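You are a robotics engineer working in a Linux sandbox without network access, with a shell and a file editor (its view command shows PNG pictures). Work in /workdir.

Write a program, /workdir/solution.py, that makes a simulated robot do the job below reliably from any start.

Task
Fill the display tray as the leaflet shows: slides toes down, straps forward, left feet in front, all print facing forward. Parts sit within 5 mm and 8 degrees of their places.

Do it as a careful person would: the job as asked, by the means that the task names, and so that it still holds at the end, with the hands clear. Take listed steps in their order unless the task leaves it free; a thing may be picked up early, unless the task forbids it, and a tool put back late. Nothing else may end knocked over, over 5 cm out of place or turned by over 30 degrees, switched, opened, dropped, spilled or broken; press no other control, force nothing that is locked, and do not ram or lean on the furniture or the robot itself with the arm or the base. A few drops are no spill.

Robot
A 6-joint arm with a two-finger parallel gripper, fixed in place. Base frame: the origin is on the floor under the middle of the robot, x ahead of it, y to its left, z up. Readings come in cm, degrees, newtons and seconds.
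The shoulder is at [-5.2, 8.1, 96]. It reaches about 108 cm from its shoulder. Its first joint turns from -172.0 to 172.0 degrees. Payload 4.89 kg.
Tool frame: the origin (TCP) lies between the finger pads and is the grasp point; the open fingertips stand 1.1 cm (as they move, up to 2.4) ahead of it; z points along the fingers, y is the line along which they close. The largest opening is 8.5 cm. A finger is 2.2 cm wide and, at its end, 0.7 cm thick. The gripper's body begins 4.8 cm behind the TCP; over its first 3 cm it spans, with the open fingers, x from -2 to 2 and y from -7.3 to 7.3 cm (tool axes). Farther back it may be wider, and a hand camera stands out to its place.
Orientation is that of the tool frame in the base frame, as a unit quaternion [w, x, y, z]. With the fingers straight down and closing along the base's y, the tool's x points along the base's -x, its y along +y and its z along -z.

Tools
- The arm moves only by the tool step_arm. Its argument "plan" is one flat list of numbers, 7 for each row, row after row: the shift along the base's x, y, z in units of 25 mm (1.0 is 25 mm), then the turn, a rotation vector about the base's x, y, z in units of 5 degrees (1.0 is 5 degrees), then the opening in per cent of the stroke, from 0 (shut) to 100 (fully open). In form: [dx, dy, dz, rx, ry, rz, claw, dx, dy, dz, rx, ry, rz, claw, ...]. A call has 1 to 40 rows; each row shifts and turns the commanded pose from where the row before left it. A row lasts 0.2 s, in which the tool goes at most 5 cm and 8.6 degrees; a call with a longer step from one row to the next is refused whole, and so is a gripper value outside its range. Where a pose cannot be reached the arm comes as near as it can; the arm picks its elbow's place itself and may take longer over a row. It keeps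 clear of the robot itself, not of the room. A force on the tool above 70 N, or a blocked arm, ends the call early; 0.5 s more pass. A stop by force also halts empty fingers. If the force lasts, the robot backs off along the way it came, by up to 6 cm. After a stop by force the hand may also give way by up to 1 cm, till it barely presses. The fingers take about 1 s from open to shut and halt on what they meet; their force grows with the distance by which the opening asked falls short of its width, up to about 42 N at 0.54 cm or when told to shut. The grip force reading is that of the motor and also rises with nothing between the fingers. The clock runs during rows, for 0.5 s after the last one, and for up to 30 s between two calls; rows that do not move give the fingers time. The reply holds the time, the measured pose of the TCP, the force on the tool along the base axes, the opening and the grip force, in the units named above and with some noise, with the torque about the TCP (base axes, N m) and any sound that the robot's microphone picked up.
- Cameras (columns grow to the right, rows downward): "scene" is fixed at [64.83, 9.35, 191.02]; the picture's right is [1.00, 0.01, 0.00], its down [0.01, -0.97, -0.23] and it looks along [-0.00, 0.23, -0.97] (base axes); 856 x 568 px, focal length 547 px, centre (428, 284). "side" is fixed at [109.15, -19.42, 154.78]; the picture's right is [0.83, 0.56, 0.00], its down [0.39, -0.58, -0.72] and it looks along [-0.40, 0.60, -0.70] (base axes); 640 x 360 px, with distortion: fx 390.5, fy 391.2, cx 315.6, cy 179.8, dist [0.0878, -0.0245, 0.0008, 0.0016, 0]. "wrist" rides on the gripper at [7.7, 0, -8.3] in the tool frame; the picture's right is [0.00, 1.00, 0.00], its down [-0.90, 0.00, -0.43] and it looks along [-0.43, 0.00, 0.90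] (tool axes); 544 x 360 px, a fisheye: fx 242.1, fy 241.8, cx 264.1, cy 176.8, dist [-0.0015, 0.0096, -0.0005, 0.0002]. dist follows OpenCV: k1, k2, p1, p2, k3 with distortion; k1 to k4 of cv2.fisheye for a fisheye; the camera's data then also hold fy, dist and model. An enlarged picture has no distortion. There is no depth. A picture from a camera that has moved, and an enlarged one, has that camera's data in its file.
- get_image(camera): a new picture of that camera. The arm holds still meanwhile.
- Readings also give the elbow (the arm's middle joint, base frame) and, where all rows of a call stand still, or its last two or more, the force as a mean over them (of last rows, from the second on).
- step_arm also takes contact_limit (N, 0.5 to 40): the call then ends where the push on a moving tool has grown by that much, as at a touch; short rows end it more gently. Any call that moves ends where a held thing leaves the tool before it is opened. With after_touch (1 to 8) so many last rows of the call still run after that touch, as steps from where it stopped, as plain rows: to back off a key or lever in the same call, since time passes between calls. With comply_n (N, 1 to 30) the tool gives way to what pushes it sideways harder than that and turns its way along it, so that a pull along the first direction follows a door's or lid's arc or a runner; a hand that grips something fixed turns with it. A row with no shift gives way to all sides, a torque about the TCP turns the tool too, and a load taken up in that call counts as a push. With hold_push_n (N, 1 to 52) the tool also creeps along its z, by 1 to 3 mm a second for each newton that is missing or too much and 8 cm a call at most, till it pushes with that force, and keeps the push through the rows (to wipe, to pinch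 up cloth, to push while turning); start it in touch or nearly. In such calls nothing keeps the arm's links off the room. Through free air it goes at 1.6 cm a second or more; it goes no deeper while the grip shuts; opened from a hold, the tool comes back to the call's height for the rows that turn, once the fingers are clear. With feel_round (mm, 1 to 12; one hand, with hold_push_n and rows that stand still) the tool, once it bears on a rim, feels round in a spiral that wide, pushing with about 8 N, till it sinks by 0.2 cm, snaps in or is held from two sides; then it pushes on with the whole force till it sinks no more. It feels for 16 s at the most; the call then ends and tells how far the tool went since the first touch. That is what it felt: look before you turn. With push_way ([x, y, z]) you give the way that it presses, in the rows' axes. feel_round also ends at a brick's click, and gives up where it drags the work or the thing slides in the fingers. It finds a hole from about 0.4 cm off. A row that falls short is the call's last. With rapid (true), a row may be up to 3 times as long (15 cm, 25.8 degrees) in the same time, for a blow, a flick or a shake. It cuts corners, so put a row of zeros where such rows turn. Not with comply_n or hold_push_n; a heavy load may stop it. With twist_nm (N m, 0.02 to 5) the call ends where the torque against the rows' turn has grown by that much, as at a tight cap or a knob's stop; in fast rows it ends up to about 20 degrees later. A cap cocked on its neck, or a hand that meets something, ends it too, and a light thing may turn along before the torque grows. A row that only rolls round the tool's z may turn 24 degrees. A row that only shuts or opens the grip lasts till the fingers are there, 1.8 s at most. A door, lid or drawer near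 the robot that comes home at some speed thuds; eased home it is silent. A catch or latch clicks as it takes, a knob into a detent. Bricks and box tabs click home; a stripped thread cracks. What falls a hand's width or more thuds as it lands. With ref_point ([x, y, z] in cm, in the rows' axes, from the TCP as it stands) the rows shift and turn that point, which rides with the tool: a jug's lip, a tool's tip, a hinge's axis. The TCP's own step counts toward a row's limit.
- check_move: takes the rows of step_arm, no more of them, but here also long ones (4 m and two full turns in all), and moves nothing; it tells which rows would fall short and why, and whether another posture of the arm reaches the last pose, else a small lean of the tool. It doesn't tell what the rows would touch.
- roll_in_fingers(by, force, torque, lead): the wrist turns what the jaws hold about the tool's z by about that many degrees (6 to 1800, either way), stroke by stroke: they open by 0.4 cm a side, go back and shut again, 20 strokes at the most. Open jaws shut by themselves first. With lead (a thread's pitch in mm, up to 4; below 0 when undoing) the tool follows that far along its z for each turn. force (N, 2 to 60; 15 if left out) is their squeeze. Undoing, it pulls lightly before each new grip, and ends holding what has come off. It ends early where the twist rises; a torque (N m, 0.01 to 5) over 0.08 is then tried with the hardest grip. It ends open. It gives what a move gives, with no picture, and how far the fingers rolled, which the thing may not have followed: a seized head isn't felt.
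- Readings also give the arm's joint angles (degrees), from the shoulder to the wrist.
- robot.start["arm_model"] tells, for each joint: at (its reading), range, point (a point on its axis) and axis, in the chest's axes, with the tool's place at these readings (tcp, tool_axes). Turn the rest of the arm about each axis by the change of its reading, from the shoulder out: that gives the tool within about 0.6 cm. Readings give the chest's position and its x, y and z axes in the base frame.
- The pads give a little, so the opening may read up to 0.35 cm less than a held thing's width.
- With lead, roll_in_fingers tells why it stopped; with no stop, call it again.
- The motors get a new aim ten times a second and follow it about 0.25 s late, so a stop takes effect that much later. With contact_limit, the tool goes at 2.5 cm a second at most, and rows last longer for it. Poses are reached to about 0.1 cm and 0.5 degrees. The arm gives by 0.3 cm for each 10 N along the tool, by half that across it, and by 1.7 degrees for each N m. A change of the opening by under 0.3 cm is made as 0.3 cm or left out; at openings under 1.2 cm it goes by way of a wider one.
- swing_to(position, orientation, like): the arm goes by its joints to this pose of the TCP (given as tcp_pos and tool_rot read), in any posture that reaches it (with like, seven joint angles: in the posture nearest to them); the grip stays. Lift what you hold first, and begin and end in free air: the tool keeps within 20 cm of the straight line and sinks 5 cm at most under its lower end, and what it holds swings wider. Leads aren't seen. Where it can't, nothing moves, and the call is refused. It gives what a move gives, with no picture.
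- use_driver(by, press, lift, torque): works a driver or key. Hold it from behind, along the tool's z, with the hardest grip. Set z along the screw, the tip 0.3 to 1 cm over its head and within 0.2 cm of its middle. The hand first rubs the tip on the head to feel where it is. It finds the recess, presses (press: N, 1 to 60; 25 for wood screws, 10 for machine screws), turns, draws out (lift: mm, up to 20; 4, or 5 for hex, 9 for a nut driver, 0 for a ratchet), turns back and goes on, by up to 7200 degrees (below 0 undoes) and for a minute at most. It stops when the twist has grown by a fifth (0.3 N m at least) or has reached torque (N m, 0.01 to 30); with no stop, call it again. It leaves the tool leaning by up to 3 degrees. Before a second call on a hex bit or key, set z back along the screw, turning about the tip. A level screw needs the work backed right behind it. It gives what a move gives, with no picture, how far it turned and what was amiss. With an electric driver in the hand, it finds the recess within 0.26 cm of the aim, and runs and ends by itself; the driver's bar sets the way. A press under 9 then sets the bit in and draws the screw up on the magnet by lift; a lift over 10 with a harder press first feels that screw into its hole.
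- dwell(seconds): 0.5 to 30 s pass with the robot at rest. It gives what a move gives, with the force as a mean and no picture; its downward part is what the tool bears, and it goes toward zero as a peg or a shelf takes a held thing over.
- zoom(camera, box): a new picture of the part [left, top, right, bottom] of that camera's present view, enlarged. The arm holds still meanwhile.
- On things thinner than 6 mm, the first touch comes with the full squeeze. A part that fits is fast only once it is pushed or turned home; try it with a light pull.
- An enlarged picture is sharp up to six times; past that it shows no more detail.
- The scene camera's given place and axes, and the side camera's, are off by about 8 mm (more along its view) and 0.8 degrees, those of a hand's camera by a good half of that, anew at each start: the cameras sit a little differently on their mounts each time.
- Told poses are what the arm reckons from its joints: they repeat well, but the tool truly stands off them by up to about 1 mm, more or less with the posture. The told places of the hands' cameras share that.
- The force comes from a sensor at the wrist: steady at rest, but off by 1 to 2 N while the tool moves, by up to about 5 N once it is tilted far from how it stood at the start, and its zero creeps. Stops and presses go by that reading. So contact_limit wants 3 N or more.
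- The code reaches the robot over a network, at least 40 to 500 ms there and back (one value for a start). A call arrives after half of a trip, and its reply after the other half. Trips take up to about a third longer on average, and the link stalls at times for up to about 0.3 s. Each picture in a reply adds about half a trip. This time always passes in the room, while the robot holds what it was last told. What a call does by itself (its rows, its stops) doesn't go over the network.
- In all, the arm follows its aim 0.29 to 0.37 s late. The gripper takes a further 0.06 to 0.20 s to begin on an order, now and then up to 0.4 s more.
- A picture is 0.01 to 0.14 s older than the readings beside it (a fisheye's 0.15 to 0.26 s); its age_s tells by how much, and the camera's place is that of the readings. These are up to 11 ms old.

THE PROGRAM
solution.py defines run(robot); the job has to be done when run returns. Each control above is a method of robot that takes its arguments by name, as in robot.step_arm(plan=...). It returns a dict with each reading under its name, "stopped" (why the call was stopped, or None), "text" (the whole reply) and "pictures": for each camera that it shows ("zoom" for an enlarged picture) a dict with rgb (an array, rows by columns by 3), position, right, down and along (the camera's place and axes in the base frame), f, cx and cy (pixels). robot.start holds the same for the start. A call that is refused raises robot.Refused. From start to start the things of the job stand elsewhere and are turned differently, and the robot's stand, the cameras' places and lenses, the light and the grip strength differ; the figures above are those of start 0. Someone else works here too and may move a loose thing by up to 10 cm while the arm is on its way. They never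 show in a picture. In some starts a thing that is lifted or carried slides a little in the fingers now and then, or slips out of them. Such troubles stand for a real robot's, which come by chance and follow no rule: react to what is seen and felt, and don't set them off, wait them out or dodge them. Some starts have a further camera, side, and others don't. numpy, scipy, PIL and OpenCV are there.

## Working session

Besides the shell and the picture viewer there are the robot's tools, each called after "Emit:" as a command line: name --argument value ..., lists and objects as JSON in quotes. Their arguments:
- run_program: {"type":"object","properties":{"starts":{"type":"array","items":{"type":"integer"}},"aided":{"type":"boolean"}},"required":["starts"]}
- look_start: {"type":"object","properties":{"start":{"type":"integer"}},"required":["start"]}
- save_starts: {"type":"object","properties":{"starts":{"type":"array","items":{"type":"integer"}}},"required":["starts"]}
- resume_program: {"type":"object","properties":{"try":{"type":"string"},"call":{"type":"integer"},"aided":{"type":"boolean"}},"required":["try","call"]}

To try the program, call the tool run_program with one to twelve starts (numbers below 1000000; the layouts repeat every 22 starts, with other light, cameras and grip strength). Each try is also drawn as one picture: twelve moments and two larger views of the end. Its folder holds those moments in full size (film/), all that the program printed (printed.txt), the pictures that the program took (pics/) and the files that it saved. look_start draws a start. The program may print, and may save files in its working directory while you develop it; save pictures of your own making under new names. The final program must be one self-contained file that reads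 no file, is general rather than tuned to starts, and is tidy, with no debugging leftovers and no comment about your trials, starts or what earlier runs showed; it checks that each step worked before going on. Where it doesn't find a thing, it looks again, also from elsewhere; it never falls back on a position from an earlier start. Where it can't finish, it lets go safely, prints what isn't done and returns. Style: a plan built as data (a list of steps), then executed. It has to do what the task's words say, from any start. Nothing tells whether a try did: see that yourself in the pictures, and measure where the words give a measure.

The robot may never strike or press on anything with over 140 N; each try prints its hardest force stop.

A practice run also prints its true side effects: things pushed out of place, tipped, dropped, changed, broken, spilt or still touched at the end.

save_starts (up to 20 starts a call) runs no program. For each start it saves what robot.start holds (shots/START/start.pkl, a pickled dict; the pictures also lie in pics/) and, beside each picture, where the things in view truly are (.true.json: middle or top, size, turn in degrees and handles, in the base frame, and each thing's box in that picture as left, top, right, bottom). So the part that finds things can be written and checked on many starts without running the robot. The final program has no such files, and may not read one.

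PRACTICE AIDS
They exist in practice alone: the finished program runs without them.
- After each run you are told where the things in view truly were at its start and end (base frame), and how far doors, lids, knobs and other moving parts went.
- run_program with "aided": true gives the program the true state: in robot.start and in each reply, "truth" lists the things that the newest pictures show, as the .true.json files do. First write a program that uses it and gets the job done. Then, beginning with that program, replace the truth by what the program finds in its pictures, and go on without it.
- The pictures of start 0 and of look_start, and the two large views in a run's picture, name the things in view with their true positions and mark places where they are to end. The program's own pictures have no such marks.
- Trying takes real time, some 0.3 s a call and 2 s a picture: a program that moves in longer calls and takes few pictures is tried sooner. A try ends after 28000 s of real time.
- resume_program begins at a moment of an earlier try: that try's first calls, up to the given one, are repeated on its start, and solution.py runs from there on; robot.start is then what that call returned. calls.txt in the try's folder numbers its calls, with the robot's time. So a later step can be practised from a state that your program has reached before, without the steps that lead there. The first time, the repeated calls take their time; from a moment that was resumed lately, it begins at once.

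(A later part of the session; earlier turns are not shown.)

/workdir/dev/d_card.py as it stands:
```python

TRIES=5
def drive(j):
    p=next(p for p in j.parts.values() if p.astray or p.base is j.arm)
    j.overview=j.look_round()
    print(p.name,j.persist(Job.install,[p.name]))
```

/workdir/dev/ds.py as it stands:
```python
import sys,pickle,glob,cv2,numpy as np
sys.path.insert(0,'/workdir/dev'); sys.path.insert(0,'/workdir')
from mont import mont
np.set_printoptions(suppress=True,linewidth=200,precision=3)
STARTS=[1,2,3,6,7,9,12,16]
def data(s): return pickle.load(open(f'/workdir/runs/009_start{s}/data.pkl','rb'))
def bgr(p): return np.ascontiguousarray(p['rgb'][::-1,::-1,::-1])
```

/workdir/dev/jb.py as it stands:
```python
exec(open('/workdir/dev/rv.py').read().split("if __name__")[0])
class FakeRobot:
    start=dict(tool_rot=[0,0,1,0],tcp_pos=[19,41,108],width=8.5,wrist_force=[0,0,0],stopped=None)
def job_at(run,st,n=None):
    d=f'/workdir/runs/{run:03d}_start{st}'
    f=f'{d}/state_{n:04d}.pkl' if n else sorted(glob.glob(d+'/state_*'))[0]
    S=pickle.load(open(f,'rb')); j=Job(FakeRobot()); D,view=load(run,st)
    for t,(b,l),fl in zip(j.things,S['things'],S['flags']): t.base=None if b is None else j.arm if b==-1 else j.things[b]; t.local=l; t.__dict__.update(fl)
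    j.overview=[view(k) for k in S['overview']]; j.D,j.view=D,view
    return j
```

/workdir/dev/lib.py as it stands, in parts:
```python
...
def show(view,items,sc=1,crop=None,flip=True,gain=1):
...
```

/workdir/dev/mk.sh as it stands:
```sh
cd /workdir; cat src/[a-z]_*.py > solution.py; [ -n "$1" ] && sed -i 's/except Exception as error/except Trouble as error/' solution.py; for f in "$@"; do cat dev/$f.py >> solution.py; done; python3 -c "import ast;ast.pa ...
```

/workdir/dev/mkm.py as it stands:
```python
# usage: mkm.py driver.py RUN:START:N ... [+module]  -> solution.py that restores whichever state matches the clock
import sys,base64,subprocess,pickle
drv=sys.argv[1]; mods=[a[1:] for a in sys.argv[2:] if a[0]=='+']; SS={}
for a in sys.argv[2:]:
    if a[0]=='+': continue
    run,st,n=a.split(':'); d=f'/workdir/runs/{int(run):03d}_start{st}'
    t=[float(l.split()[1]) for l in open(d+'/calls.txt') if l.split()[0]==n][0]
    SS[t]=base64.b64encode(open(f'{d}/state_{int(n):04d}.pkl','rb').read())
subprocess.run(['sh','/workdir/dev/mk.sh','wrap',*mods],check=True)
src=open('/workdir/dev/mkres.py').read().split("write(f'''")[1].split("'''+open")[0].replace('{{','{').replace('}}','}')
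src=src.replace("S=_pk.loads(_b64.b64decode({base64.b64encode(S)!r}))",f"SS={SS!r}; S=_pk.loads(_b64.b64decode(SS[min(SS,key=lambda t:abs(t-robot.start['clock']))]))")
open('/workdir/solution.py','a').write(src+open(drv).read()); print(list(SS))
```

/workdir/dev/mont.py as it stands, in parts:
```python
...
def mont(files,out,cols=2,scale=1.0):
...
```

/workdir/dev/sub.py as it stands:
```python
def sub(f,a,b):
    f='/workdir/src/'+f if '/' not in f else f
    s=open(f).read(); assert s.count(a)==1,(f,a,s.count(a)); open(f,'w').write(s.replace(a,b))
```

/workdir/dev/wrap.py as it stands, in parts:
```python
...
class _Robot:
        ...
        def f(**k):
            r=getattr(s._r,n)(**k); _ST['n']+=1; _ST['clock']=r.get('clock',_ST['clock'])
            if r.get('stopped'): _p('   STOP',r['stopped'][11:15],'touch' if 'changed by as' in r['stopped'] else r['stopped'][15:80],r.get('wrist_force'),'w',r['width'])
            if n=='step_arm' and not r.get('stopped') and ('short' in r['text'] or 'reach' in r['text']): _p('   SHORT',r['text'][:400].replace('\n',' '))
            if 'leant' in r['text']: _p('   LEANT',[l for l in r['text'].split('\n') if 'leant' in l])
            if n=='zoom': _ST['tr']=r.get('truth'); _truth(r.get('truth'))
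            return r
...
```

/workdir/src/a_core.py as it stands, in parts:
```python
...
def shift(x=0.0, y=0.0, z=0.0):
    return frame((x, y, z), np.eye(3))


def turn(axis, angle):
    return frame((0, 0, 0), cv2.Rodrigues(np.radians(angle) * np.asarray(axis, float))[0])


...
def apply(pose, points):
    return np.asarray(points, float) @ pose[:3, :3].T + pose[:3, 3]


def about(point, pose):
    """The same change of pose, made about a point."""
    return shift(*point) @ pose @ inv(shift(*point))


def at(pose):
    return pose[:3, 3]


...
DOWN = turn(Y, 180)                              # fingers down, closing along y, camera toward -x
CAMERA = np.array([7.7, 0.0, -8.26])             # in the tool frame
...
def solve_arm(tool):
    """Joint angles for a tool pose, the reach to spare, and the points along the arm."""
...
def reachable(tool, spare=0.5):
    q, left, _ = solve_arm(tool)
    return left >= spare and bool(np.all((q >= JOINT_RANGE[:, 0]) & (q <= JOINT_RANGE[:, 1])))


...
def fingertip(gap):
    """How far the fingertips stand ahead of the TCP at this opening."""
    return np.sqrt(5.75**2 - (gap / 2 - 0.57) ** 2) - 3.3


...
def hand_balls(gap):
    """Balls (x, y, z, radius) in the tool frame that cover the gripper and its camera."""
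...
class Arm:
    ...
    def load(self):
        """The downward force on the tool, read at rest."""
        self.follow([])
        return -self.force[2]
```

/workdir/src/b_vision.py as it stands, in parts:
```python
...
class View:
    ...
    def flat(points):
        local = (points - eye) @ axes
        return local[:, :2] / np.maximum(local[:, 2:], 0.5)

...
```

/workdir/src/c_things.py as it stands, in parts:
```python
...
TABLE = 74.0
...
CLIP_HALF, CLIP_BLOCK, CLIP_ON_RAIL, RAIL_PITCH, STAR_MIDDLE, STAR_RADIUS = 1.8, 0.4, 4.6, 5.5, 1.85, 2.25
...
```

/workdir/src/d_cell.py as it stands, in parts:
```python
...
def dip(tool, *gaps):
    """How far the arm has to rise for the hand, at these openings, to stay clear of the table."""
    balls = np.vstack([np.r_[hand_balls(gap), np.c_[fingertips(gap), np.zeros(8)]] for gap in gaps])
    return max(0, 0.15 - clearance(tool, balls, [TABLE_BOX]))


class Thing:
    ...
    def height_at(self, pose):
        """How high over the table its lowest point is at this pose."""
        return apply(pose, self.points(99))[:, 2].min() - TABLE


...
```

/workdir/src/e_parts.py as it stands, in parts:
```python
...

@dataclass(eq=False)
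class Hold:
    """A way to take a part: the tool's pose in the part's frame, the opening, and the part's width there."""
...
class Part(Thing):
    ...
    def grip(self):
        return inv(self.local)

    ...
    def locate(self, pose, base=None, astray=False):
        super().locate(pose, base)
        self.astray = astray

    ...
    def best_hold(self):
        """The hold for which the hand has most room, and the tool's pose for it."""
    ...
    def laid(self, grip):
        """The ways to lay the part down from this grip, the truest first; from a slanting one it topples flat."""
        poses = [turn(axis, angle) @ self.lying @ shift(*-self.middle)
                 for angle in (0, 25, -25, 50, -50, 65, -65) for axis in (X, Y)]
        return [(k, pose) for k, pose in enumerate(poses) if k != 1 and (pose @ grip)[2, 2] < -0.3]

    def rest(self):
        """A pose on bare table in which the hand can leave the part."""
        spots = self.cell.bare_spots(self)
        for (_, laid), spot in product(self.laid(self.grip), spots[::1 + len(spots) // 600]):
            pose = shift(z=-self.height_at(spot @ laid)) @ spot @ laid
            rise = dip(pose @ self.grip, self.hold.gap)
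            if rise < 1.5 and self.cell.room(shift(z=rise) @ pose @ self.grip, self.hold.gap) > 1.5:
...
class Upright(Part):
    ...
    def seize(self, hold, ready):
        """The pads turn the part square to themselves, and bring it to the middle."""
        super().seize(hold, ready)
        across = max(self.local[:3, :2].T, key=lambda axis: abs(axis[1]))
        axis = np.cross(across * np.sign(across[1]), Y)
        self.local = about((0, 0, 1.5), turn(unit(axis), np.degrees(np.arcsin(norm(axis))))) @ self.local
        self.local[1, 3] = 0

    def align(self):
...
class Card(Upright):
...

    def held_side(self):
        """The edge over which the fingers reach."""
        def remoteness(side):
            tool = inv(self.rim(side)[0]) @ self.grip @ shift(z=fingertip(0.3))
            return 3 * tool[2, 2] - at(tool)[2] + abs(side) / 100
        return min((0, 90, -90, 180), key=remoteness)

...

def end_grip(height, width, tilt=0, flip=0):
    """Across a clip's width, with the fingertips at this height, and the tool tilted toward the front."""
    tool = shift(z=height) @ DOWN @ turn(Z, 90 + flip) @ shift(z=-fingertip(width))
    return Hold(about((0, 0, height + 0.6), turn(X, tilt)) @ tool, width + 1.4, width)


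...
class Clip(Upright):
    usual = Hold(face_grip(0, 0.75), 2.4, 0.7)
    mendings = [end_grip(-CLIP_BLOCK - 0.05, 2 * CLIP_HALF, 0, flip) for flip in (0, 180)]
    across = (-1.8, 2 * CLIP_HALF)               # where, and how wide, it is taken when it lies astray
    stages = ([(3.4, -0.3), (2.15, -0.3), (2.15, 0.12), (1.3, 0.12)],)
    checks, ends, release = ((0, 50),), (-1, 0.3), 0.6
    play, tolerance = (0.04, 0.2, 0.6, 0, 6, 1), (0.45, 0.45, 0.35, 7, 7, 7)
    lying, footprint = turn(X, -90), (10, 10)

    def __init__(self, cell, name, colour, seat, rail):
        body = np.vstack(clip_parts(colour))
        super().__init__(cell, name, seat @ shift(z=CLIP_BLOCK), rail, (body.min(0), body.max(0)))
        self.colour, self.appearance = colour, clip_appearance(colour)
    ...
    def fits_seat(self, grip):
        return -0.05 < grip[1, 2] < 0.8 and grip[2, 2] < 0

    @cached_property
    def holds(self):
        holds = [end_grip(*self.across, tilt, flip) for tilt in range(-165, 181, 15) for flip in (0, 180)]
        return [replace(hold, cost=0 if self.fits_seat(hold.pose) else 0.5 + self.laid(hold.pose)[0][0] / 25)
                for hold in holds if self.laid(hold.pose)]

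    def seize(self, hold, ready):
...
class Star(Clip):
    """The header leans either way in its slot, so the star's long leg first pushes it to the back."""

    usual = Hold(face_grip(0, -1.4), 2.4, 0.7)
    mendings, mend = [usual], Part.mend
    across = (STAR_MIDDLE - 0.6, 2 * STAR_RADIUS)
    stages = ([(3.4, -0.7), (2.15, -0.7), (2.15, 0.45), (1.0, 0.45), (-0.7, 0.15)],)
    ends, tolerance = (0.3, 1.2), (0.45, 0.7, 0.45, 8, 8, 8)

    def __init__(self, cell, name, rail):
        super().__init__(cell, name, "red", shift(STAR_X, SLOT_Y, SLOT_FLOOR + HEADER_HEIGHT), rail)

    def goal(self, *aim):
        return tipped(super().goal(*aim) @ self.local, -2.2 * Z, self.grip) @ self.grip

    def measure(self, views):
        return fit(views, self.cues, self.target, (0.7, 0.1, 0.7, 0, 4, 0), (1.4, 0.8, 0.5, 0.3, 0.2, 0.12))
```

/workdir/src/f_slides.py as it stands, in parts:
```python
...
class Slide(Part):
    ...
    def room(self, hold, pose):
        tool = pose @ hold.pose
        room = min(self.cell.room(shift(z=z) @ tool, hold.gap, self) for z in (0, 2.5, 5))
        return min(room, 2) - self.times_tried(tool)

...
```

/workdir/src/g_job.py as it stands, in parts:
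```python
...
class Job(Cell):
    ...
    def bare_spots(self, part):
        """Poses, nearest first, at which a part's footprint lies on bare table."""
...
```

```bash
cd /workdir; sh dev/mk.sh; cat dev/lib.py | head -30; for s in 150 156 157 158 159; do echo == $s; grep -E "hunt|best_hold|TROUBLE|INJECT|  rest" runs/051_start$s/log.txt | grep -v "  fit"| cut -c1-190 | grep -A7 INJECT | tail -9; done
```

```text
import sys,glob
sys.path.insert(0,'/workdir/dev')
exec(''.join(open(f).read() for f in sorted(glob.glob('/workdir/src/[a-z]_*.py'))))
from ds import *
import json,time
def truth(s): return json.load(open(f'/workdir/shots/{s}/pics/000_scene.true.json'))['things']
def tpose(t,z=None): c=t['centre']; return shift(c[0],c[1],74 if z is None else c[2]+z)@turn(Z,t['yaw'])
def th(T,n): return [t for t in T if n in t['name']]
def diff(a,b): d=inv(b)@a; return np.r_[at(d),rotation_vector(d)].round(2)
def views(s,err=None):
    D=data(s); cam=Camera(); sc=Camera(); V={}
    for d in D: V.setdefault(d['tag'],[]).append(View(d['pic'],sc) if d['tag']=='scene' else View(d['pic'],cam,d['tool'],8.5))
    cam.balance(V['tray']); sc.balance(V['scene'])
    try: cam.error=np.load(f'/workdir/dev/he_{s}.npy') if err is None else err
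    except FileNotFoundError: pass
    return V
def show(view,items,sc=1,crop=None,flip=True,gain=1):
    im=cv2.resize(np.clip(view.rgb[...,::-1]*gain*(.6+.4*view.free[...,None]),0,255).astype(np.uint8),None,fx=sc,fy=sc,interpolation=cv2.INTER_CUBIC); allp=[]
    for cues,pose in items:
        loc=inv(view.pose)@pose
        for k,(n,m) in enumerate(cues(at(inv(loc)))):
            for u,v in (view.pixels(apply(loc,m[:,:3]))+.5)*sc-.5:
                if abs(u)<5000 and abs(v)<5000: cv2.circle(im,(int(u*16),int(v*16)),9,[(0,255,255),(255,255,0),(0,0,255)][k%3],-1,cv2.LINE_AA,4); allp.append((u,v))
    if crop:
        c=np.clip(np.median(allp,0),crop//2,np.array(im.shape[1::-1])-crop//2).astype(int); im=im[c[1]-crop//2:c[1]+crop//2,c[0]-crop//2:c[0]+crop//2]
    return np.ascontiguousarray(im[::-1,::-1]) if flip and view.tool is not None else im
== 150
[381 928s] INJECT pink clip at [ -1.54 -23.15   7.61]
[381 928s] TROUBLE ('the arm did not get through (stopped in row: the held thing left the tool)',) go<travel
[382 930s] TROUBLE ('it is not in the fingers',) follow<grip
[406 985s]   hunt rescue<advance at [ -8.1 -10.3   0.4] tilt 90 true 90 err [-0.12 -0.03 -0.01]
[406 985s] TROUBLE ('the hand has no room to take it',) best_hold<rescue
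[430 1045s]   hunt rescue<advance at [ -8.1 -10.3   0.4] tilt 89 true 90 err [-0.13 -0.03 -0.  ]
[430 1045s] TROUBLE ('the hand has no room to take it',) best_hold<rescue
[454 1103s]   hunt rescue<advance at [ -8.1 -10.3   0.4] tilt 90 true 90 err [-0.1  -0.02 -0.01]
== 156
--
[505 1248s] INJECT green clip at [-13.52 -17.87   7.61]
[505 1248s] TROUBLE ('the arm did not get through (stopped in row: the held thing left the tool)',) go<travel
[506 1250s] TROUBLE ('it is not in the fingers',) follow<grip
[538 1328s]   hunt rescue<advance at [-1.4 -6.7  1.8] tilt 91 true 90 err [ 0.01 -0.47  0.03]
[538 1328s] TROUBLE ('the hand has no room to take it',) best_hold<rescue
[562 1388s]   hunt rescue<advance at [-1.7 -6.9  1.8] tilt 90 true 90 err [ 0.03 -0.05 -0.02]
[562 1388s] TROUBLE ('the hand has no room to take it',) best_hold<rescue
[586 1445s]   hunt rescue<advance at [-1.6 -6.9  1.8] tilt 91 true 90 err [ 0.02 -0.05 -0.05]
== 157
[393 918s] TROUBLE ('it is not in the fingers',) follow<grip
[412 960s] INJECT pink clip at [  0.88 -22.49   7.58]
[412 960s] TROUBLE ('the arm did not get through (stopped in row: the held thing left the tool)',) go<travel
[413 962s] TROUBLE ('it is not in the fingers',) follow<grip
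[437 1016s]   hunt rescue<advance at [ -3.8 -10.2   0.4] tilt 90 true 90 err [-0.07 -0.   -0.05]
[437 1016s] TROUBLE ('the hand has no room to take it',) best_hold<rescue
[461 1073s]   hunt rescue<advance at [ -3.8 -10.3   0.4] tilt 90 true 90 err [-0.06 -0.04 -0.04]
[461 1073s] TROUBLE ('the hand has no room to take it',) best_hold<rescue
[485 1129s]   hunt rescue<advance at [ -3.8 -10.3   0.4] tilt 90 true 90 err [-0.06 -0.02 -0.05]
== 158
--
[975 2561s] INJECT green clip at [-10.22 -18.07   7.62]
[975 2561s] TROUBLE ('the arm did not get through (stopped in row: the held thing left the tool)',) go<travel
[976 2563s] TROUBLE ('it is not in the fingers',) follow<grip
[1000 2620s]   hunt rescue<advance at [-15.6 -13.    0.4] tilt 91 true 90 err [0.06 0.03 0.  ]
[1000 2620s]   best_hold rescue<advance cost 0.98 gap 5.0 tip [ 0.  -0.5 -0.7] way [ 0.   -0.71  0.71] world [ 0.38  0.59 -0.72] room 0.7
[1005 2641s]   rest set_down<advance [-22.  -11.2   0.7] z [ 0.42 -0.01 -0.91]
[1027 2698s]   hunt rescue<advance at [-21.4 -10.5   0.4] tilt 91 true 90 err [0.02 0.01 0.07]
[1027 2698s]   best_hold rescue<advance cost 0.74 gap 5.0 tip [ 0.  -0.3 -1.8] way [ 0.   -0.5  -0.87] world [ 0.81 -0.32 -0.49] room 7.5
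== 159
[396 930s] TROUBLE ('it is not in the fingers',) follow<grip
[415 973s] INJECT pink clip at [  1.43 -18.37   7.61]
[415 973s] TROUBLE ('the arm did not get through (stopped in row: the held thing left the tool)',) go<travel
[416 975s] TROUBLE ('it is not in the fingers',) follow<grip
[440 1029s]   hunt rescue<advance at [-3.6 -6.5  1.5] tilt 179 true 180 err [0.05 0.02 0.04]
[440 1029s]   best_hold rescue<advance cost 0.82 gap 5.0 tip [ 0.  -0.3 -0.6] way [ 0.   -0.5   0.87] world [ 0.36  0.35 -0.86] room -0.4
[445 1047s] TROUBLE ('there is no room to lay it down',) rest<set_down
[449 1056s] TROUBLE ('there is no room to lay it down',) rest<set_down
[453 1063s] TROUBLE ('there is no room to lay it down',) rest<set_down
```

```bash
cd /workdir; cat > /tmp/t1.py <<'E'
exec(open('/workdir/dev/jb.py').read())
ims=[]
for st,n in ((150,406),(157,437),(156,562),(159,440)):
    D,view=load(51,st)
    ks=[k for k,v in enumerate(D['views']) if v['n']<=n][-4:]
    for k in ks[1:3]:
        ims.append(show(view(k),[],0.7))
mont(ims,'/workdir/v/a.png',4)
E
python3 /tmp/t1.py
```

```text
(no output)
```

View /workdir/v/a.png

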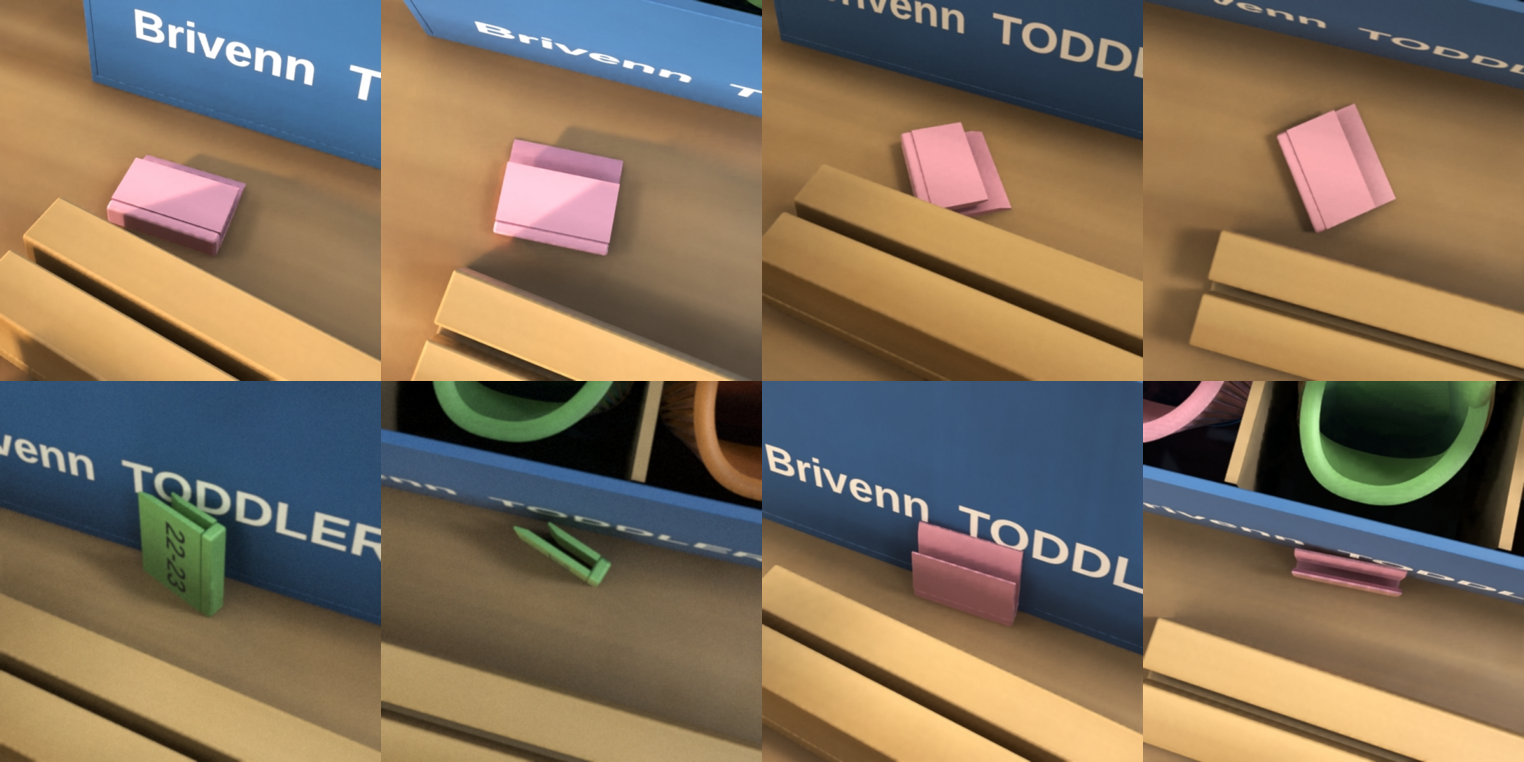

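```bash
cd /workdir; cat > /tmp/e1.py <<'E'
exec(open('/workdir/dev/sub.py').read())
sub('e_parts.py','''        poses = [turn(axis, angle) @ self.lying @ shift(*-self.middle)
                 for angle in (0, 25, -25, 50, -50, 65, -65) for axis in (X, Y)]
        return [(k, pose) for k, pose in enumerate(poses) if k != 1 and (pose @ grip)[2, 2] < -0.3]

    def rest(self):
        """A pose on bare table in which the hand can leave the part."""
        spots = self.cell.bare_spots(self)
        for (_, laid), spot in product(self.laid(self.grip), spots[::1 + len(spots) // 600]):
            pose = shift(z=-self.height_at(spot @ laid)) @ spot @ laid
''','''        ways, balls = [], hand_balls(self.bounds[..., 0].max() * 2)
        for rank, lying in self.lyings:
            pose = shift(z=-self.height_at(lying) - TABLE) @ lying @ shift(*-self.middle * (1, 1, 1))
            ways.append((rank, pose))
        return ways

    def footings(self):
        spots = self.cell.bare_spots(self)
        return spots[::1 + len(spots) // 600]

    def rest(self):
        """A pose on bare table in which the hand can leave the part."""
        spots = self.footings()
        for (_, laid), spot in product(self.laid(self.grip), spots):
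            pose = shift(z=-self.height_at(spot @ laid)) @ spot @ laid
''')
E
grep -n "laid\|footings\|lying\|bare_spots" src/*.py
```

```text
src/b_vision.py:97:        """The image laid onto a plane, as a square map round the plane's origin, with rows along y."""
src/e_parts.py:146:    lying = np.eye(4)                            # how it is best laid on the table
src/e_parts.py:364:    def laid(self, grip):
src/e_parts.py:366:        poses = [turn(axis, angle) @ self.lying @ shift(*-self.middle)
src/e_parts.py:372:        spots = self.cell.bare_spots(self)
src/e_parts.py:373:        for (_, laid), spot in product(self.laid(self.grip), spots[::1 + len(spots) // 600]):
src/e_parts.py:374:            pose = shift(z=-self.height_at(spot @ laid)) @ spot @ laid
src/e_parts.py:513:    def footings(self):
src/e_parts.py:514:        return self.cell.bare_spots(self)
src/e_parts.py:527:        for least, spot in product((2, 0.8), self.footings()):
src/e_parts.py:636:    def footings(self):
src/e_parts.py:639:        return [top @ turn(Z, flip + angle) for angle in (10, -10, 20, -20) for flip in (0, 180)] + super().footings()
src/e_parts.py:767:    lying, footprint = turn(X, -90), (10, 10)
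src/e_parts.py:825:        return [replace(hold, cost=0 if self.fits_seat(hold.pose) else 0.5 + self.laid(hold.pose)[0][0] / 25)
src/e_parts.py:826:                for hold in holds if self.laid(hold.pose)]
src/f_slides.py:19:    """A slide is stood up by its heel. Where the hand can't get at the heel, it is first laid elsewhere."""
src/f_slides.py:32:        self.spot = None                         # where it is to be laid
src/f_slides.py:74:        bare = self.cell.bare_spots(self)
src/f_slides.py:151:            if self.leaves_room(pose, gap) and self.laid(pose):
src/f_slides.py:152:                holds.append(Hold(pose, gap, width, cost + self.laid(pose)[0][0] / 12))
src/g_job.py:68:    def bare_spots(self, part):
src/g_job.py:150:                way = next((at(spot) - apply(part.pose, part.middle) for spot in self.bare_spots(part)), np.zeros(3))
```

```bash
cd /workdir; cat > /tmp/e1.py <<'E'
exec(open('/workdir/dev/sub.py').read())
sub('e_parts.py','''    lying = np.eye(4)                            # how it is best laid on the table
''','''    lyings = (np.eye(4),)                        # how it may be laid on the table, the best way first
''')
sub('e_parts.py','''        """The ways to lay the part down from this grip, the truest first; from a slanting one it topples flat."""
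        poses = [turn(axis, angle) @ self.lying @ shift(*-self.middle)
                 for angle in (0, 25, -25, 50, -50, 65, -65) for axis in (X, Y)]
        return [(k, pose) for k, pose in enumerate(poses) if k != 1 and (pose @ grip)[2, 2] < -0.3]

    def rest(self):
        """A pose on bare table in which the hand can leave the part."""
        spots = self.cell.bare_spots(self)
        for (_, laid), spot in product(self.laid(self.grip), spots[::1 + len(spots) // 600]):
''','''        """The (cost, pose) of each way to lay the part down from this grip; from a slanting one it topples flat."""
        ways = [(3 * rank + abs(angle) / 70, slant @ lying @ shift(*-self.middle))
                for rank, lying in enumerate(self.lyings) for angle, slant in SLANTS]
        return [(cost, pose) for cost, pose in ways if (pose @ grip)[2, 2] < -0.3 and apply(pose @ grip, CAMERA)[2] > 3]

    def footings(self):
        return self.cell.bare_spots(self)

    def suits_next_hold(self, spot):
        return True

    def rest(self):
        """A pose on bare table in which the hand can leave the part."""
        spots = self.footings()
        spots = sorted(spots[::1 + len(spots) // 600], key=self.suits_next_hold, reverse=True)
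        for (_, laid), spot in product(self.laid(self.grip), spots):
''')
sub('e_parts.py','''    def footings(self):
        return self.cell.bare_spots(self)

    def held_side''','''    def held_side''')
sub('e_parts.py','''@dataclass(eq=False)
class Hold:''','''SLANTS = [(0, np.eye(4))] + [(angle, turn(axis, angle)) for angle in (25, -25, 50, -50, 65, -65) for axis in (X, Y)]


@dataclass(eq=False)
class Hold:''')
sub('f_slides.py','cost + self.laid(pose)[0][0] / 12','cost + self.laid(pose)[0][0]')
sub('e_parts.py','''        across = max(self.local[:3, :2].T, key=lambda axis: abs(axis[1]))''','''        across = max(self.local[:3, :3].T, key=lambda axis: abs(axis[1]))''')
sub('e_parts.py','''        self.local[1, 3] = 0
''','''        self.local[1, 3] -= apply(self.local, self.middle)[1]
''')
sub('e_parts.py','''def end_grip(height, width, tilt=0, flip=0):
    """Across a clip's width, with the fingertips at this height, and the tool tilted toward the front."""
    tool = shift(z=height) @ DOWN @ turn(Z, 90 + flip) @ shift(z=-fingertip(width))
    return Hold(about((0, 0, height + 0.6), turn(X, tilt)) @ tool, width + 1.4, width)
''','''def cross_hold(place, width, tilt, flip):
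    """The fingers close along the x of a place, and reach a little past it. The tool is tilted about that line."""
    return Hold(place @ turn(X, tilt) @ DOWN @ turn(Z, 90 + flip) @ shift(z=0.6 - fingertip(width)), width + 1.4, width)
''')
sub('e_parts.py','''    mendings = [end_grip(-CLIP_BLOCK - 0.05, 2 * CLIP_HALF, 0, flip) for flip in (0, 180)]
    across = (-1.8, 2 * CLIP_HALF)               # where, and how wide, it is taken when it lies astray
''','''    mendings = [cross_hold(shift(z=0.55 - CLIP_BLOCK), 2 * CLIP_HALF, 0, flip) for flip in (0, 180)]
    waist = shift(z=-1.2)                        # where it is taken when it lies astray
''')
sub('e_parts.py','''    lying, footprint = turn(X, -90), (10, 10)
''','''    lyings, footprint = (turn(X, -90), turn(Y, 180) @ turn(X, -90)), (10, 10)
''')
sub('e_parts.py','''        return -0.05 < grip[1, 2] < 0.8 and grip[2, 2] < 0

    @cached_property
    def holds(self):
        holds = [end_grip(*self.across, tilt, flip) for tilt in range(-165, 181, 15) for flip in (0, 180)]
        return [replace(hold, cost=0 if self.fits_seat(hold.pose) else 0.5 + self.laid(hold.pose)[0][0] / 25)
                for hold in holds if self.laid(hold.pose)]
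''','''        return abs(grip[0, 1]) > 0.9 and -0.05 < grip[1, 2] < 0.8 and grip[2, 2] < 0

    @cached_property
    def holds(self):
        """Across its width, its thickness and its height, from all round."""
        places = (self.waist, self.waist @ turn(Z, 90), shift(*self.middle) @ turn(Y, 90))
        holds = [cross_hold(*pair, tilt, flip) for pair in zip(places, np.ptp(self.bounds[0], axis=0))
                 for tilt in range(0, 360, 15) for flip in (0, 180)]
        return [replace(hold, cost=0 if self.fits_seat(hold.pose) else 0.5 + 0.4 * ways[0][0])
                for hold in holds if (ways := self.laid(hold.pose))]

    def suits_next_hold(self, spot):
        """Whether the hand can come at the top of the lying clip, which it may have to do from either side."""
        tools = [spot @ turn(Z, swing) @ shift(z=1.5) @ self.lyings[0] @ cross_hold(np.eye(4), 4, 45, flip).pose
                 for swing in (-20, 20) for flip in (0, 180)]
        return all(self.cell.room(tool, 5.5) > 1 for tool in tools)
''')
sub('e_parts.py','''    across = (STAR_MIDDLE - 0.6, 2 * STAR_RADIUS)
''','''    waist = shift(z=STAR_MIDDLE)
''')
E
python3 /tmp/e1.py; cat > /tmp/t2.py <<'E'
exec(open('/workdir/dev/jb.py').read())
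np.set_printoptions(suppress=True,precision=2,linewidth=200)
for st,n in ((150,434),(157,441),(156,566),(159,445),(158,1032),(158,514),(155,2005)):
    fs=sorted(glob.glob(f'/workdir/runs/051_start{st}/state_*')); n=min((int(f[-8:-4]) for f in fs),key=lambda m:abs(m-n))
    j=job_at(51,st,n); p=next(p for p in j.parts.values() if p.astray or p.base is j.arm)
    print(st,n,p.name,p.astray,len(p.holds)); t=time.time()
    if p.astray:
        try: h,tool=p.best_hold()
        except Trouble as e: print(e); continue
        print('  hold',round(h.cost,2),h.width,'way',h.pose[:3,2],'world',tool[:3,2],'room',j.room(tool,h.gap,p))
        p.hold=h; j.arm.pose=tool; p.locate(p.pose,j.arm)
    else: p.hold=p.holds[0]
    try: r=p.rest(); print('  rest',apply(inv(j.tray.pose),at(r)),'front',-r[:3,1],'top',r[:3,2],'tool',(r@p.grip)[:3,2],round(time.time()-t,1))
    except Trouble as e: print(e)
E
python3 /tmp/t2.py
```

```text
150 434 pink clip True 144
  hold 1.7 3.6 way [ 0.   -0.97 -0.26] world [ 0.16  0.18 -0.97] room 0.8781266632875347
  rest [-20.   -14.43   0.35] front [ 0. -0. -1.] top [-0.28  0.96 -0.  ] tool [ 0.07 -0.25 -0.97] 3.5
157 441 pink clip True 144
  hold 1.7 3.0 way [-0.26 -0.97 -0.  ] world [ 0.05  0.25 -0.97] room 0.023844359429737616
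  rest [-22.41 -16.3    0.35] front [ 0. -0. -1.] top [ 0.53  0.85 -0.  ] tool [ 0.22 -0.14 -0.97] 3.0
156 566 green clip True 144
  hold 0.64 3.0 way [ 0.71  0.71 -0.  ] world [ 0.62  0.34 -0.71] room -0.4458948597302811
  rest [27.33 -8.73  1.08] front [ 0.38 -0.19  0.91] top [0.45 0.89 0.  ] tool [ 0.31 -0.15 -0.94] 3.0
159 445 pink clip False 144
  rest [-32.49 -14.43   1.32] front [-0. -0. -1.] top [ 0.98  0.21 -0.  ] tool [ 0.85  0.18 -0.5 ] 2.5
158 1032 green clip False 144
  rest [-22.46 -18.67   0.35] front [ 0.  0. -1.] top [-0.7   0.72 -0.  ] tool [ 0.6  -0.62 -0.5 ] 2.2
158 519 pink clip False 144
  rest [-22.52 -18.61   0.35] front [ 0. -0.  1.] top [-0.7   0.71  0.  ] tool [ 0. -0. -1.] 3.1
155 2005 green clip True 144
  hold 0.5 3.6 way [ 0.  1. -0.] world [ 0. -0. -1.] room 5.001713651496713
  rest [-24.2   -9.99   0.35] front [ 0. -0.  1.] top [-0.28  0.96  0.  ] tool [ 0.  0. -1.] 3.5
```

```bash
cd /workdir; cat > /tmp/t3.py <<'E'
exec(open('/workdir/dev/jb.py').read())
np.set_printoptions(suppress=True,precision=2,linewidth=200)
j=job_at(51,155,2005); p=next(p for p in j.parts.values() if p.astray or p.base is j.arm)
print(at(p.pose),p.pose[:3,2])
for h in p.holds:
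    t=p.pose@h.pose
    if h.cost==0 and t[2,2]<-.25: print(h.pose[:3,2],t[:3,0],reachable(t),solve_arm(t)[:2],round(dip(t,h.gap,h.width),2))
for nm in ('green clip','star'):
  p=j.parts[nm]
  for ly in p.lyings:
    print(nm)
    pose=shift(40,20,74+.35)@turn(Z,90)@ly
    for h in p.holds:
        t=pose@h.pose
        if t[2,2]<-.25 and h.width>3.5 and h.width<5: print(' ',round(h.cost,2),h.pose[:3,2],'cam up',round(t[2,0],2),reachable(t),round(dip(t,h.gap,h.width),2))
E
python3 /tmp/t3.py
```

```text
[35.41 71.42 74.35] [0.69 0.72 0.  ]
[ 0.    0.26 -0.97] [ 0.18  0.19 -0.97] False (array([  54.95,   93.14,    0.  ,   18.3 ,   81.77, -177.78]), np.float64(-14.767087881293762)) 7.14
[ 0.    0.26 -0.97] [-0.18 -0.19  0.97] False (array([54.95, 93.14,  0.  , 18.3 , 81.77,  2.22]), np.float64(-14.767087881293762)) 1.02
[ 0.    0.5  -0.87] [ 0.34  0.36 -0.87] False (array([  55.18,   90.03,    0.  ,   30.32,   82.43, -175.6 ]), np.float64(-9.685815957634532)) 3.98
[ 0.    0.5  -0.87] [-0.34 -0.36  0.87] False (array([55.18, 90.03,  0.  , 30.32, 82.43,  4.4 ]), np.float64(-9.685815957634532)) 1.05
[ 0.    0.71 -0.71] [ 0.49  0.51 -0.71] False (array([  55.57,   87.51,    0.  ,   42.88,   83.55, -173.51]), np.float64(-3.7148920310762037)) 1.0
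[ 0.    0.71 -0.71] [-0.49 -0.51  0.71] False (array([55.57, 87.51,  0.  , 42.88, 83.55,  6.49]), np.float64(-3.7148920310762037)) 1.0
green clip
  0 [ 0.    0.26 -0.97] cam up -0.97 False 9.97
  0 [ 0.    0.26 -0.97] cam up 0.97 False 9.97
  0 [ 0.    0.5  -0.87] cam up -0.87 False 3.98
  0 [ 0.    0.5  -0.87] cam up 0.87 False 2.61
  0 [ 0.    0.71 -0.71] cam up -0.71 True 1.0
  0 [ 0.    0.71 -0.71] cam up 0.71 True 1.0
  0.5 [ 0.    0.87 -0.5 ] cam up -0.5 True 0.87
  0.5 [ 0.    0.87 -0.5 ] cam up 0.5 True 0.87
  0.5 [ 0.    0.97 -0.26] cam up -0.26 True 0.66
  0.5 [ 0.    0.97 -0.26] cam up 0.26 True 0.66
  0.5 [ 0.  1. -0.] cam up -0.0 True 0.4
  0.5 [ 0.  1. -0.] cam up 0.0 True 0.4
  0.5 [0.   0.97 0.26] cam up 0.26 True 0.66
  0.5 [0.   0.97 0.26] cam up -0.26 True 0.66
  0.5 [0.   0.87 0.5 ] cam up 0.5 True 0.87
  0.5 [0.   0.87 0.5 ] cam up -0.5 False 0.87
  0.5 [0.   0.71 0.71] cam up 0.71 True 1.0
  0.64 [0.   0.71 0.71] cam up -0.71 False 1.0
  0.5 [0.   0.5  0.87] cam up 0.87 True 1.05
  0.64 [0.   0.5  0.87] cam up -0.87 False 3.98
  0.64 [0.   0.26 0.97] cam up 0.97 True 1.02
  0.79 [0.   0.26 0.97] cam up -0.97 False 7.14
green clip
  0.79 [ 0.   -0.26  0.97] cam up -0.97 False 7.14
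  1.84 [ 0.   -0.26  0.97] cam up 0.97 True 1.02
  0.79 [ 0.   -0.5   0.87] cam up -0.87 False 3.98
  1.7 [ 0.   -0.5   0.87] cam up 0.87 True 1.05
  0.87 [ 0.   -0.71  0.71] cam up -0.71 False 1.0
  1.7 [ 0.   -0.71  0.71] cam up 0.71 True 1.0
  1.7 [ 0.   -0.87  0.5 ] cam up -0.5 False 0.87
  1.7 [ 0.   -0.87  0.5 ] cam up 0.5 True 0.87
  1.7 [ 0.   -0.97  0.26] cam up -0.26 True 0.66
  1.7 [ 0.   -0.97  0.26] cam up 0.26 True 0.66
  1.7 [ 0. -1.  0.] cam up -0.0 True 0.4
  1.7 [ 0. -1.  0.] cam up 0.0 True 0.4
  1.7 [ 0.   -0.97 -0.26] cam up 0.26 True 0.66
  1.7 [ 0.   -0.97 -0.26] cam up -0.26 True 0.66
  1.7 [ 0.   -0.87 -0.5 ] cam up 0.5 True 0.87
  1.7 [ 0.   -0.87 -0.5 ] cam up -0.5 True 0.87
  1.7 [ 0.   -0.71 -0.71] cam up 0.71 True 1.0
  0.87 [ 0.   -0.71 -0.71] cam up -0.71 True 1.0
  1.7 [ 0.   -0.5  -0.87] cam up 0.87 False 2.61
  0.79 [ 0.   -0.5  -0.87] cam up -0.87 False 3.98
  1.84 [ 0.   -0.26 -0.97] cam up 0.97 False 9.97
  0.79 [ 0.   -0.26 -0.97] cam up -0.97 False 9.97
star
  0 [ 0.    0.26 -0.97] cam up -0.97 False 9.95
  0 [ 0.    0.26 -0.97] cam up 0.97 False 9.95
  0 [ 0.    0.5  -0.87] cam up -0.87 False 4.02
  0 [ 0.    0.5  -0.87] cam up 0.87 False 2.57
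  0 [ 0.    0.71 -0.71] cam up -0.71 True 1.0
  0 [ 0.    0.71 -0.71] cam up 0.71 True 1.0
  0.5 [ 0.    0.87 -0.5 ] cam up -0.5 True 0.87
  0.5 [ 0.    0.87 -0.5 ] cam up 0.5 True 0.87
  0.5 [ 0.    0.97 -0.26] cam up -0.26 True 0.66
  0.5 [ 0.    0.97 -0.26] cam up 0.26 True 0.66
  0.5 [ 0.  1. -0.] cam up -0.0 True 0.4
  0.5 [ 0.  1. -0.] cam up 0.0 True 0.4
  0.5 [0.   0.97 0.26] cam up 0.26 True 0.66
  0.5 [0.   0.97 0.26] cam up -0.26 True 0.66
  0.5 [0.   0.87 0.5 ] cam up 0.5 True 0.87
  0.5 [0.   0.87 0.5 ] cam up -0.5 True 0.87
  0.5 [0.   0.71 0.71] cam up 0.71 True 1.0
  0.64 [0.   0.71 0.71] cam up -0.71 False 1.0
  0.5 [0.   0.5  0.87] cam up 0.87 True 1.05
  0.64 [0.   0.5  0.87] cam up -0.87 False 4.02
  0.64 [0.   0.26 0.97] cam up 0.97 True 1.02
  0.79 [0.   0.26 0.97] cam up -0.97 False 7.12
star
  0.79 [ 0.   -0.26  0.97] cam up -0.97 False 7.12
  1.84 [ 0.   -0.26  0.97] cam up 0.97 True 1.02
  0.79 [ 0.   -0.5   0.87] cam up -0.87 False 4.02
  1.7 [ 0.   -0.5   0.87] cam up 0.87 True 1.05
  0.87 [ 0.   -0.71  0.71] cam up -0.71 False 1.0
  1.7 [ 0.   -0.71  0.71] cam up 0.71 True 1.0
  1.7 [ 0.   -0.87  0.5 ] cam up -0.5 True 0.87
  1.7 [ 0.   -0.87  0.5 ] cam up 0.5 True 0.87
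  1.7 [ 0.   -0.97  0.26] cam up -0.26 True 0.66
  1.7 [ 0.   -0.97  0.26] cam up 0.26 True 0.66
  1.7 [ 0. -1.  0.] cam up -0.0 True 0.4
  1.7 [ 0. -1.  0.] cam up 0.0 True 0.4
  1.7 [ 0.   -0.97 -0.26] cam up 0.26 True 0.66
  1.7 [ 0.   -0.97 -0.26] cam up -0.26 True 0.66
  1.7 [ 0.   -0.87 -0.5 ] cam up 0.5 True 0.87
  1.7 [ 0.   -0.87 -0.5 ] cam up -0.5 True 0.87
  1.7 [ 0.   -0.71 -0.71] cam up 0.71 True 1.0
  0.87 [ 0.   -0.71 -0.71] cam up -0.71 True 1.0
  1.7 [ 0.   -0.5  -0.87] cam up 0.87 False 2.57
  0.79 [ 0.   -0.5  -0.87] cam up -0.87 False 4.02
  0.87 [ 0.   -0.26 -0.97] cam up 0.97 False 9.95
  0.79 [ 0.   -0.26 -0.97] cam up -0.97 False 9.95
```

```bash
cd /workdir; for s in 150 157 156 159 158 155; do echo $s $(ls runs/051_start$s/state_* | sed 's/.*state_//; s/.pkl//' | awk '$1>380' | head -40 | tr '\n' ' '); done; ls runs/051_start158/state_09* ; cat dev/mkres.py dev/campA.py
```

```text
150 0386 0410 0434 0458 0482 0506 0530 0554 0578 0602 0626 0650 0674
157 0382 0397 0401 0411 0417 0441 0465 0489 0513 0537 0561 0585 0609 0633 0657 0681
156 0389 0401 0429 0454 0458 0481 0492 0494 0504 0510 0542 0566 0590 0614 0638 0662 0686 0710 0734 0766
159 0384 0394 0400 0404 0414 0420 0445 0449 0453 0457 0461 0465 0469 0473 0477 0481 0485 0489
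158 0382 0386 0396 0402 0406 0416 0422 0446 0450 0460 0466 0491 0495 0519 0523 0548 0552 0576 0580 0604 0608 0633 0641 0664 0668 0692 0696 0721 0728 0751 0755 0779 0783 0807 0811 0836 0840 0864 0868 0892
155 0384 0388 0403 0407 0417 0423 0427 0437 0447 0476 0501 0505 0528 0533 0557 0561 0585 0595 0597 0607 0613 0638 0642 0665 0669 0693 0697 0721 0725 0749 0753 0778 0786 0810 0814 0838 0842 0866 0870 0895
runs/051_start158/state_0900.pkl
runs/051_start158/state_0923.pkl
runs/051_start158/state_0927.pkl
runs/051_start158/state_0952.pkl
runs/051_start158/state_0962.pkl
runs/051_start158/state_0964.pkl
runs/051_start158/state_0974.pkl
runs/051_start158/state_0980.pkl
# usage: mkres.py RUN START N driver.py [extra dev modules]  -> solution.py that restores the job's state and calls drive(job)
import sys,base64,subprocess,pickle
run,st,n,drv=sys.argv[1:5]
S=open(f'/workdir/runs/{int(run):03d}_start{st}/state_{int(n):04d}.pkl','rb').read()
lens=pickle.load(open('/workdir/shots/0/start.pkl','rb'))
subprocess.run(['sh','/workdir/dev/mk.sh','wrap',*sys.argv[5:]],check=True)
open('/workdir/solution.py','a').write(f'''

import base64 as _b64
def _restore(robot):
    S=_pk.loads(_b64.b64decode({base64.b64encode(S)!r}))
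    st=dict(robot.start); st['pictures']={{**robot.get_image(camera='wrist')['pictures'],**robot.get_image(camera='scene')['pictures']}}; robot.start=st
    j=Job(robot)
    for t,(b,l),f in zip(j.things,S['things'],S['flags']):
        t.base=None if b is None else j.arm if b==-1 else j.things[b]; t.local=l; t.__dict__.update(f)
        if b==-1: t.hold=getattr(t,'usual',HEEL_HOLDS[0])
    j.wrist.error,j.wrist.gain=S['cam']; j.arm.gap=S['gap']
    return j
def _finish(job,first):
    for _, action, arguments in PLAN[first:]:
        if trouble := job.persist(action, arguments):
            job.give_up(); print('Stopped',trouble); return
    print('filled')
def _tr(j,key):
    j.snap(at(j.tray.pose)+10*Z,30)
    T=[t for t in _ST['tr'] if 'tray' in t['name']][0]; P=shift(*T['centre'][:2],TABLE)@turn(Z,T['yaw'])
    return [(t['name'][:12],apply(inv(P),t['centre']).round(2).tolist(),t['tilt']) for t in _ST['tr'] if key in t['name']]
def _run(robot): drive(_restore(robot))
'''+open(drv).read())

# ---- campaign: drop chosen parts till they have to be hunted
_DR['did']={}
_take=Upright.take
_WHO=__WHO__
def _tk(s):
    if 'seed' not in _DR: _DR['seed']=_DR['rng'].seed(int(1000*norm(at(s.cell.tray.pose)))+__SEED__)
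    key=next((k for k in _WHO if k in s.name),None); _DR['left']=None
    if key and _DR['did'].get(s.name,0)<3 and not s.tried:
        _DR['did'][s.name]=_DR['did'].get(s.name,0)+1; _DR['left']=_DR['rng'].randrange(*_WHO[key]); _p('PLANNED',_DR['left'])
    _take(s)
Upright.take=_tk
PLAN=PLAN[:__END__]
TRIES=14
```

```bash
cd /workdir; python3 dev/mkm.py dev/d_card.py 51:150:386 51:157:417 51:156:510 51:159:420 51:155:613
```

```text
[939.4, 971.3, 1259.3, 984.2, 1527.7]
```

Emit:
resume_program --try "051_start150" --call 386 --aided true

```text
start 150: the program ran to its end; ended at 1292 s after 136 calls; force stops 0; side effects: none; picture: runs/052_start150/film.png
truly, at the start (base frame, cm): display tray middle [50.8, 57.2, 79.6], turned -44.0 degrees; long divider middle [39.5, 46.7, 79.2], turned -51.0 degrees; short divider middle [71.1, 22.1, 79.2], turned 69.0 degrees; short divider middle [74.4, 20.8, 79.2], turned 69.0 degrees; short divider middle [77.7, 19.6, 79.2], turned 69.0 degrees; pink left-foot toddler slide middle [27.2, 62.4, 76.4], turned -43.0 degrees; pink right-foot toddler slide middle [75.8, 41.6, 76.4], turned 136.0 degrees; pink size clip middle [34.0, 41.8, 77.1], turned -48.0 degrees; green left-foot toddler slide middle [54.3, 32.7, 76.4], turned -35.0 degrees; green right-foot toddler slide middle [37.3, 81.2, 76.4], turned -49.0 degrees; green size clip middle [26.6, 50.0, 77.1], turned -48.0 degrees; orange left-foot toddler slide middle [24.9, 88.0, 76.4], turned 133.0 degrees; orange right-foot toddler slide middle [69.4, 48.1, 76.4], turned -44.0 degrees; orange size clip middle [37.7, 37.7, 77.1], turned -48.0 degrees; purple left-foot toddler slide middle [62.6, 27.9, 76.4], turned 137.0 degrees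; purple right-foot toddler slide middle [21.1, 68.6, 76.4], turned -47.0 degrees
truly, at the end (base frame, cm): display tray middle [51.1, 57.6, 79.6], turned -45.0 degrees; long divider middle [50.8, 57.4, 79.1], turned -45.0 degrees; short divider middle [46.0, 62.2, 79.1], turned 46.0 degrees; short divider middle [50.8, 57.4, 79.1], turned 46.0 degrees; short divider middle [55.6, 52.6, 79.1], turned 46.0 degrees; pink left-foot toddler slide middle [41.8, 62.6, 81.9], turned 136.0 degrees; pink right-foot toddler slide middle [45.7, 66.6, 81.9], turned 136.0 degrees; pink size clip middle [39.6, 60.5, 83.0], turned -44.0 degrees; green left-foot toddler slide middle [46.6, 57.9, 81.9], turned 135.0 degrees; green right-foot toddler slide middle [50.6, 61.7, 81.8], turned 135.0 degrees; green size clip middle [26.6, 49.9, 77.1], turned -48.0 degrees; orange left-foot toddler slide middle [51.5, 53.0, 81.8], turned 136.0 degrees; orange right-foot toddler slide middle [55.4, 57.1, 81.9], turned 136.0 degrees; orange size clip middle [37.7, 37.7, 77.1], turned -48.0 degrees; purple left-foot toddler slide middle [56.2, 48.4, 81.9], turned 135.0 degrees; purple right-foot toddler slide middle [60.2, 52.3, 81.9], turned 135.0 degrees
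pink clip None
```

Emit:
resume_program --try "051_start157" --call 417 --aided true

```text
start 157: the program ran to its end; ended at 1228 s after 100 calls; force stops 0; side effects: none; picture: runs/053_start157/film.png
truly, at the start (base frame, cm): display tray middle [54.1, 61.0, 79.6], turned -47.0 degrees; long divider middle [45.0, 48.5, 79.2], turned -49.0 degrees; short divider middle [74.8, 23.1, 79.2], turned 26.0 degrees; short divider middle [76.4, 19.9, 79.2], turned 26.0 degrees; short divider middle [77.9, 16.8, 79.2], turned 26.0 degrees; pink left-foot toddler slide middle [30.9, 66.0, 76.4], turned -46.0 degrees; pink right-foot toddler slide middle [81.0, 38.6, 76.4], turned 127.0 degrees; pink size clip middle [38.4, 45.3, 77.1], turned -48.0 degrees; green left-foot toddler slide middle [59.3, 36.4, 76.4], turned -49.0 degrees; green right-foot toddler slide middle [44.1, 89.2, 76.4], turned -42.0 degrees; green size clip middle [31.1, 53.5, 77.1], turned -48.0 degrees; orange left-foot toddler slide middle [23.6, 86.8, 76.4], turned 160.0 degrees; orange right-foot toddler slide middle [72.6, 48.6, 76.4], turned -54.0 degrees; orange size clip middle [42.1, 41.1, 77.1], turned -48.0 degrees; purple left-foot toddler slide middle [65.1, 26.7, 76.4], turned 124.0 degrees; purple right-foot toddler slide middle [27.8, 75.3, 76.4], turned -39.0 degrees
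truly, at the end (base frame, cm): display tray middle [54.2, 61.3, 79.6], turned -47.0 degrees; long divider middle [54.0, 61.1, 79.1], turned -47.0 degrees; short divider middle [49.4, 66.1, 79.1], turned 43.0 degrees; short divider middle [54.0, 61.1, 79.1], turned 42.0 degrees; short divider middle [58.5, 56.1, 79.1], turned 43.0 degrees; pink left-foot toddler slide middle [44.9, 66.7, 81.8], turned 133.0 degrees; pink right-foot toddler slide middle [49.2, 70.5, 81.8], turned 133.0 degrees; pink size clip middle [43.0, 64.7, 83.3], turned -47.0 degrees; green left-foot toddler slide middle [49.7, 62.0, 81.9], turned 133.0 degrees; green right-foot toddler slide middle [54.0, 65.3, 81.8], turned 133.0 degrees; green size clip middle [31.0, 53.3, 77.1], turned -48.0 degrees; orange left-foot toddler slide middle [54.3, 56.8, 81.8], turned 133.0 degrees; orange right-foot toddler slide middle [58.3, 60.7, 81.9], turned 132.0 degrees; orange size clip middle [42.0, 41.1, 77.1], turned -48.0 degrees; purple left-foot toddler slide middle [58.8, 51.7, 81.9], turned 133.0 degrees; purple right-foot toddler slide middle [63.3, 55.4, 81.9], turned 133.0 degrees
pink clip None
```

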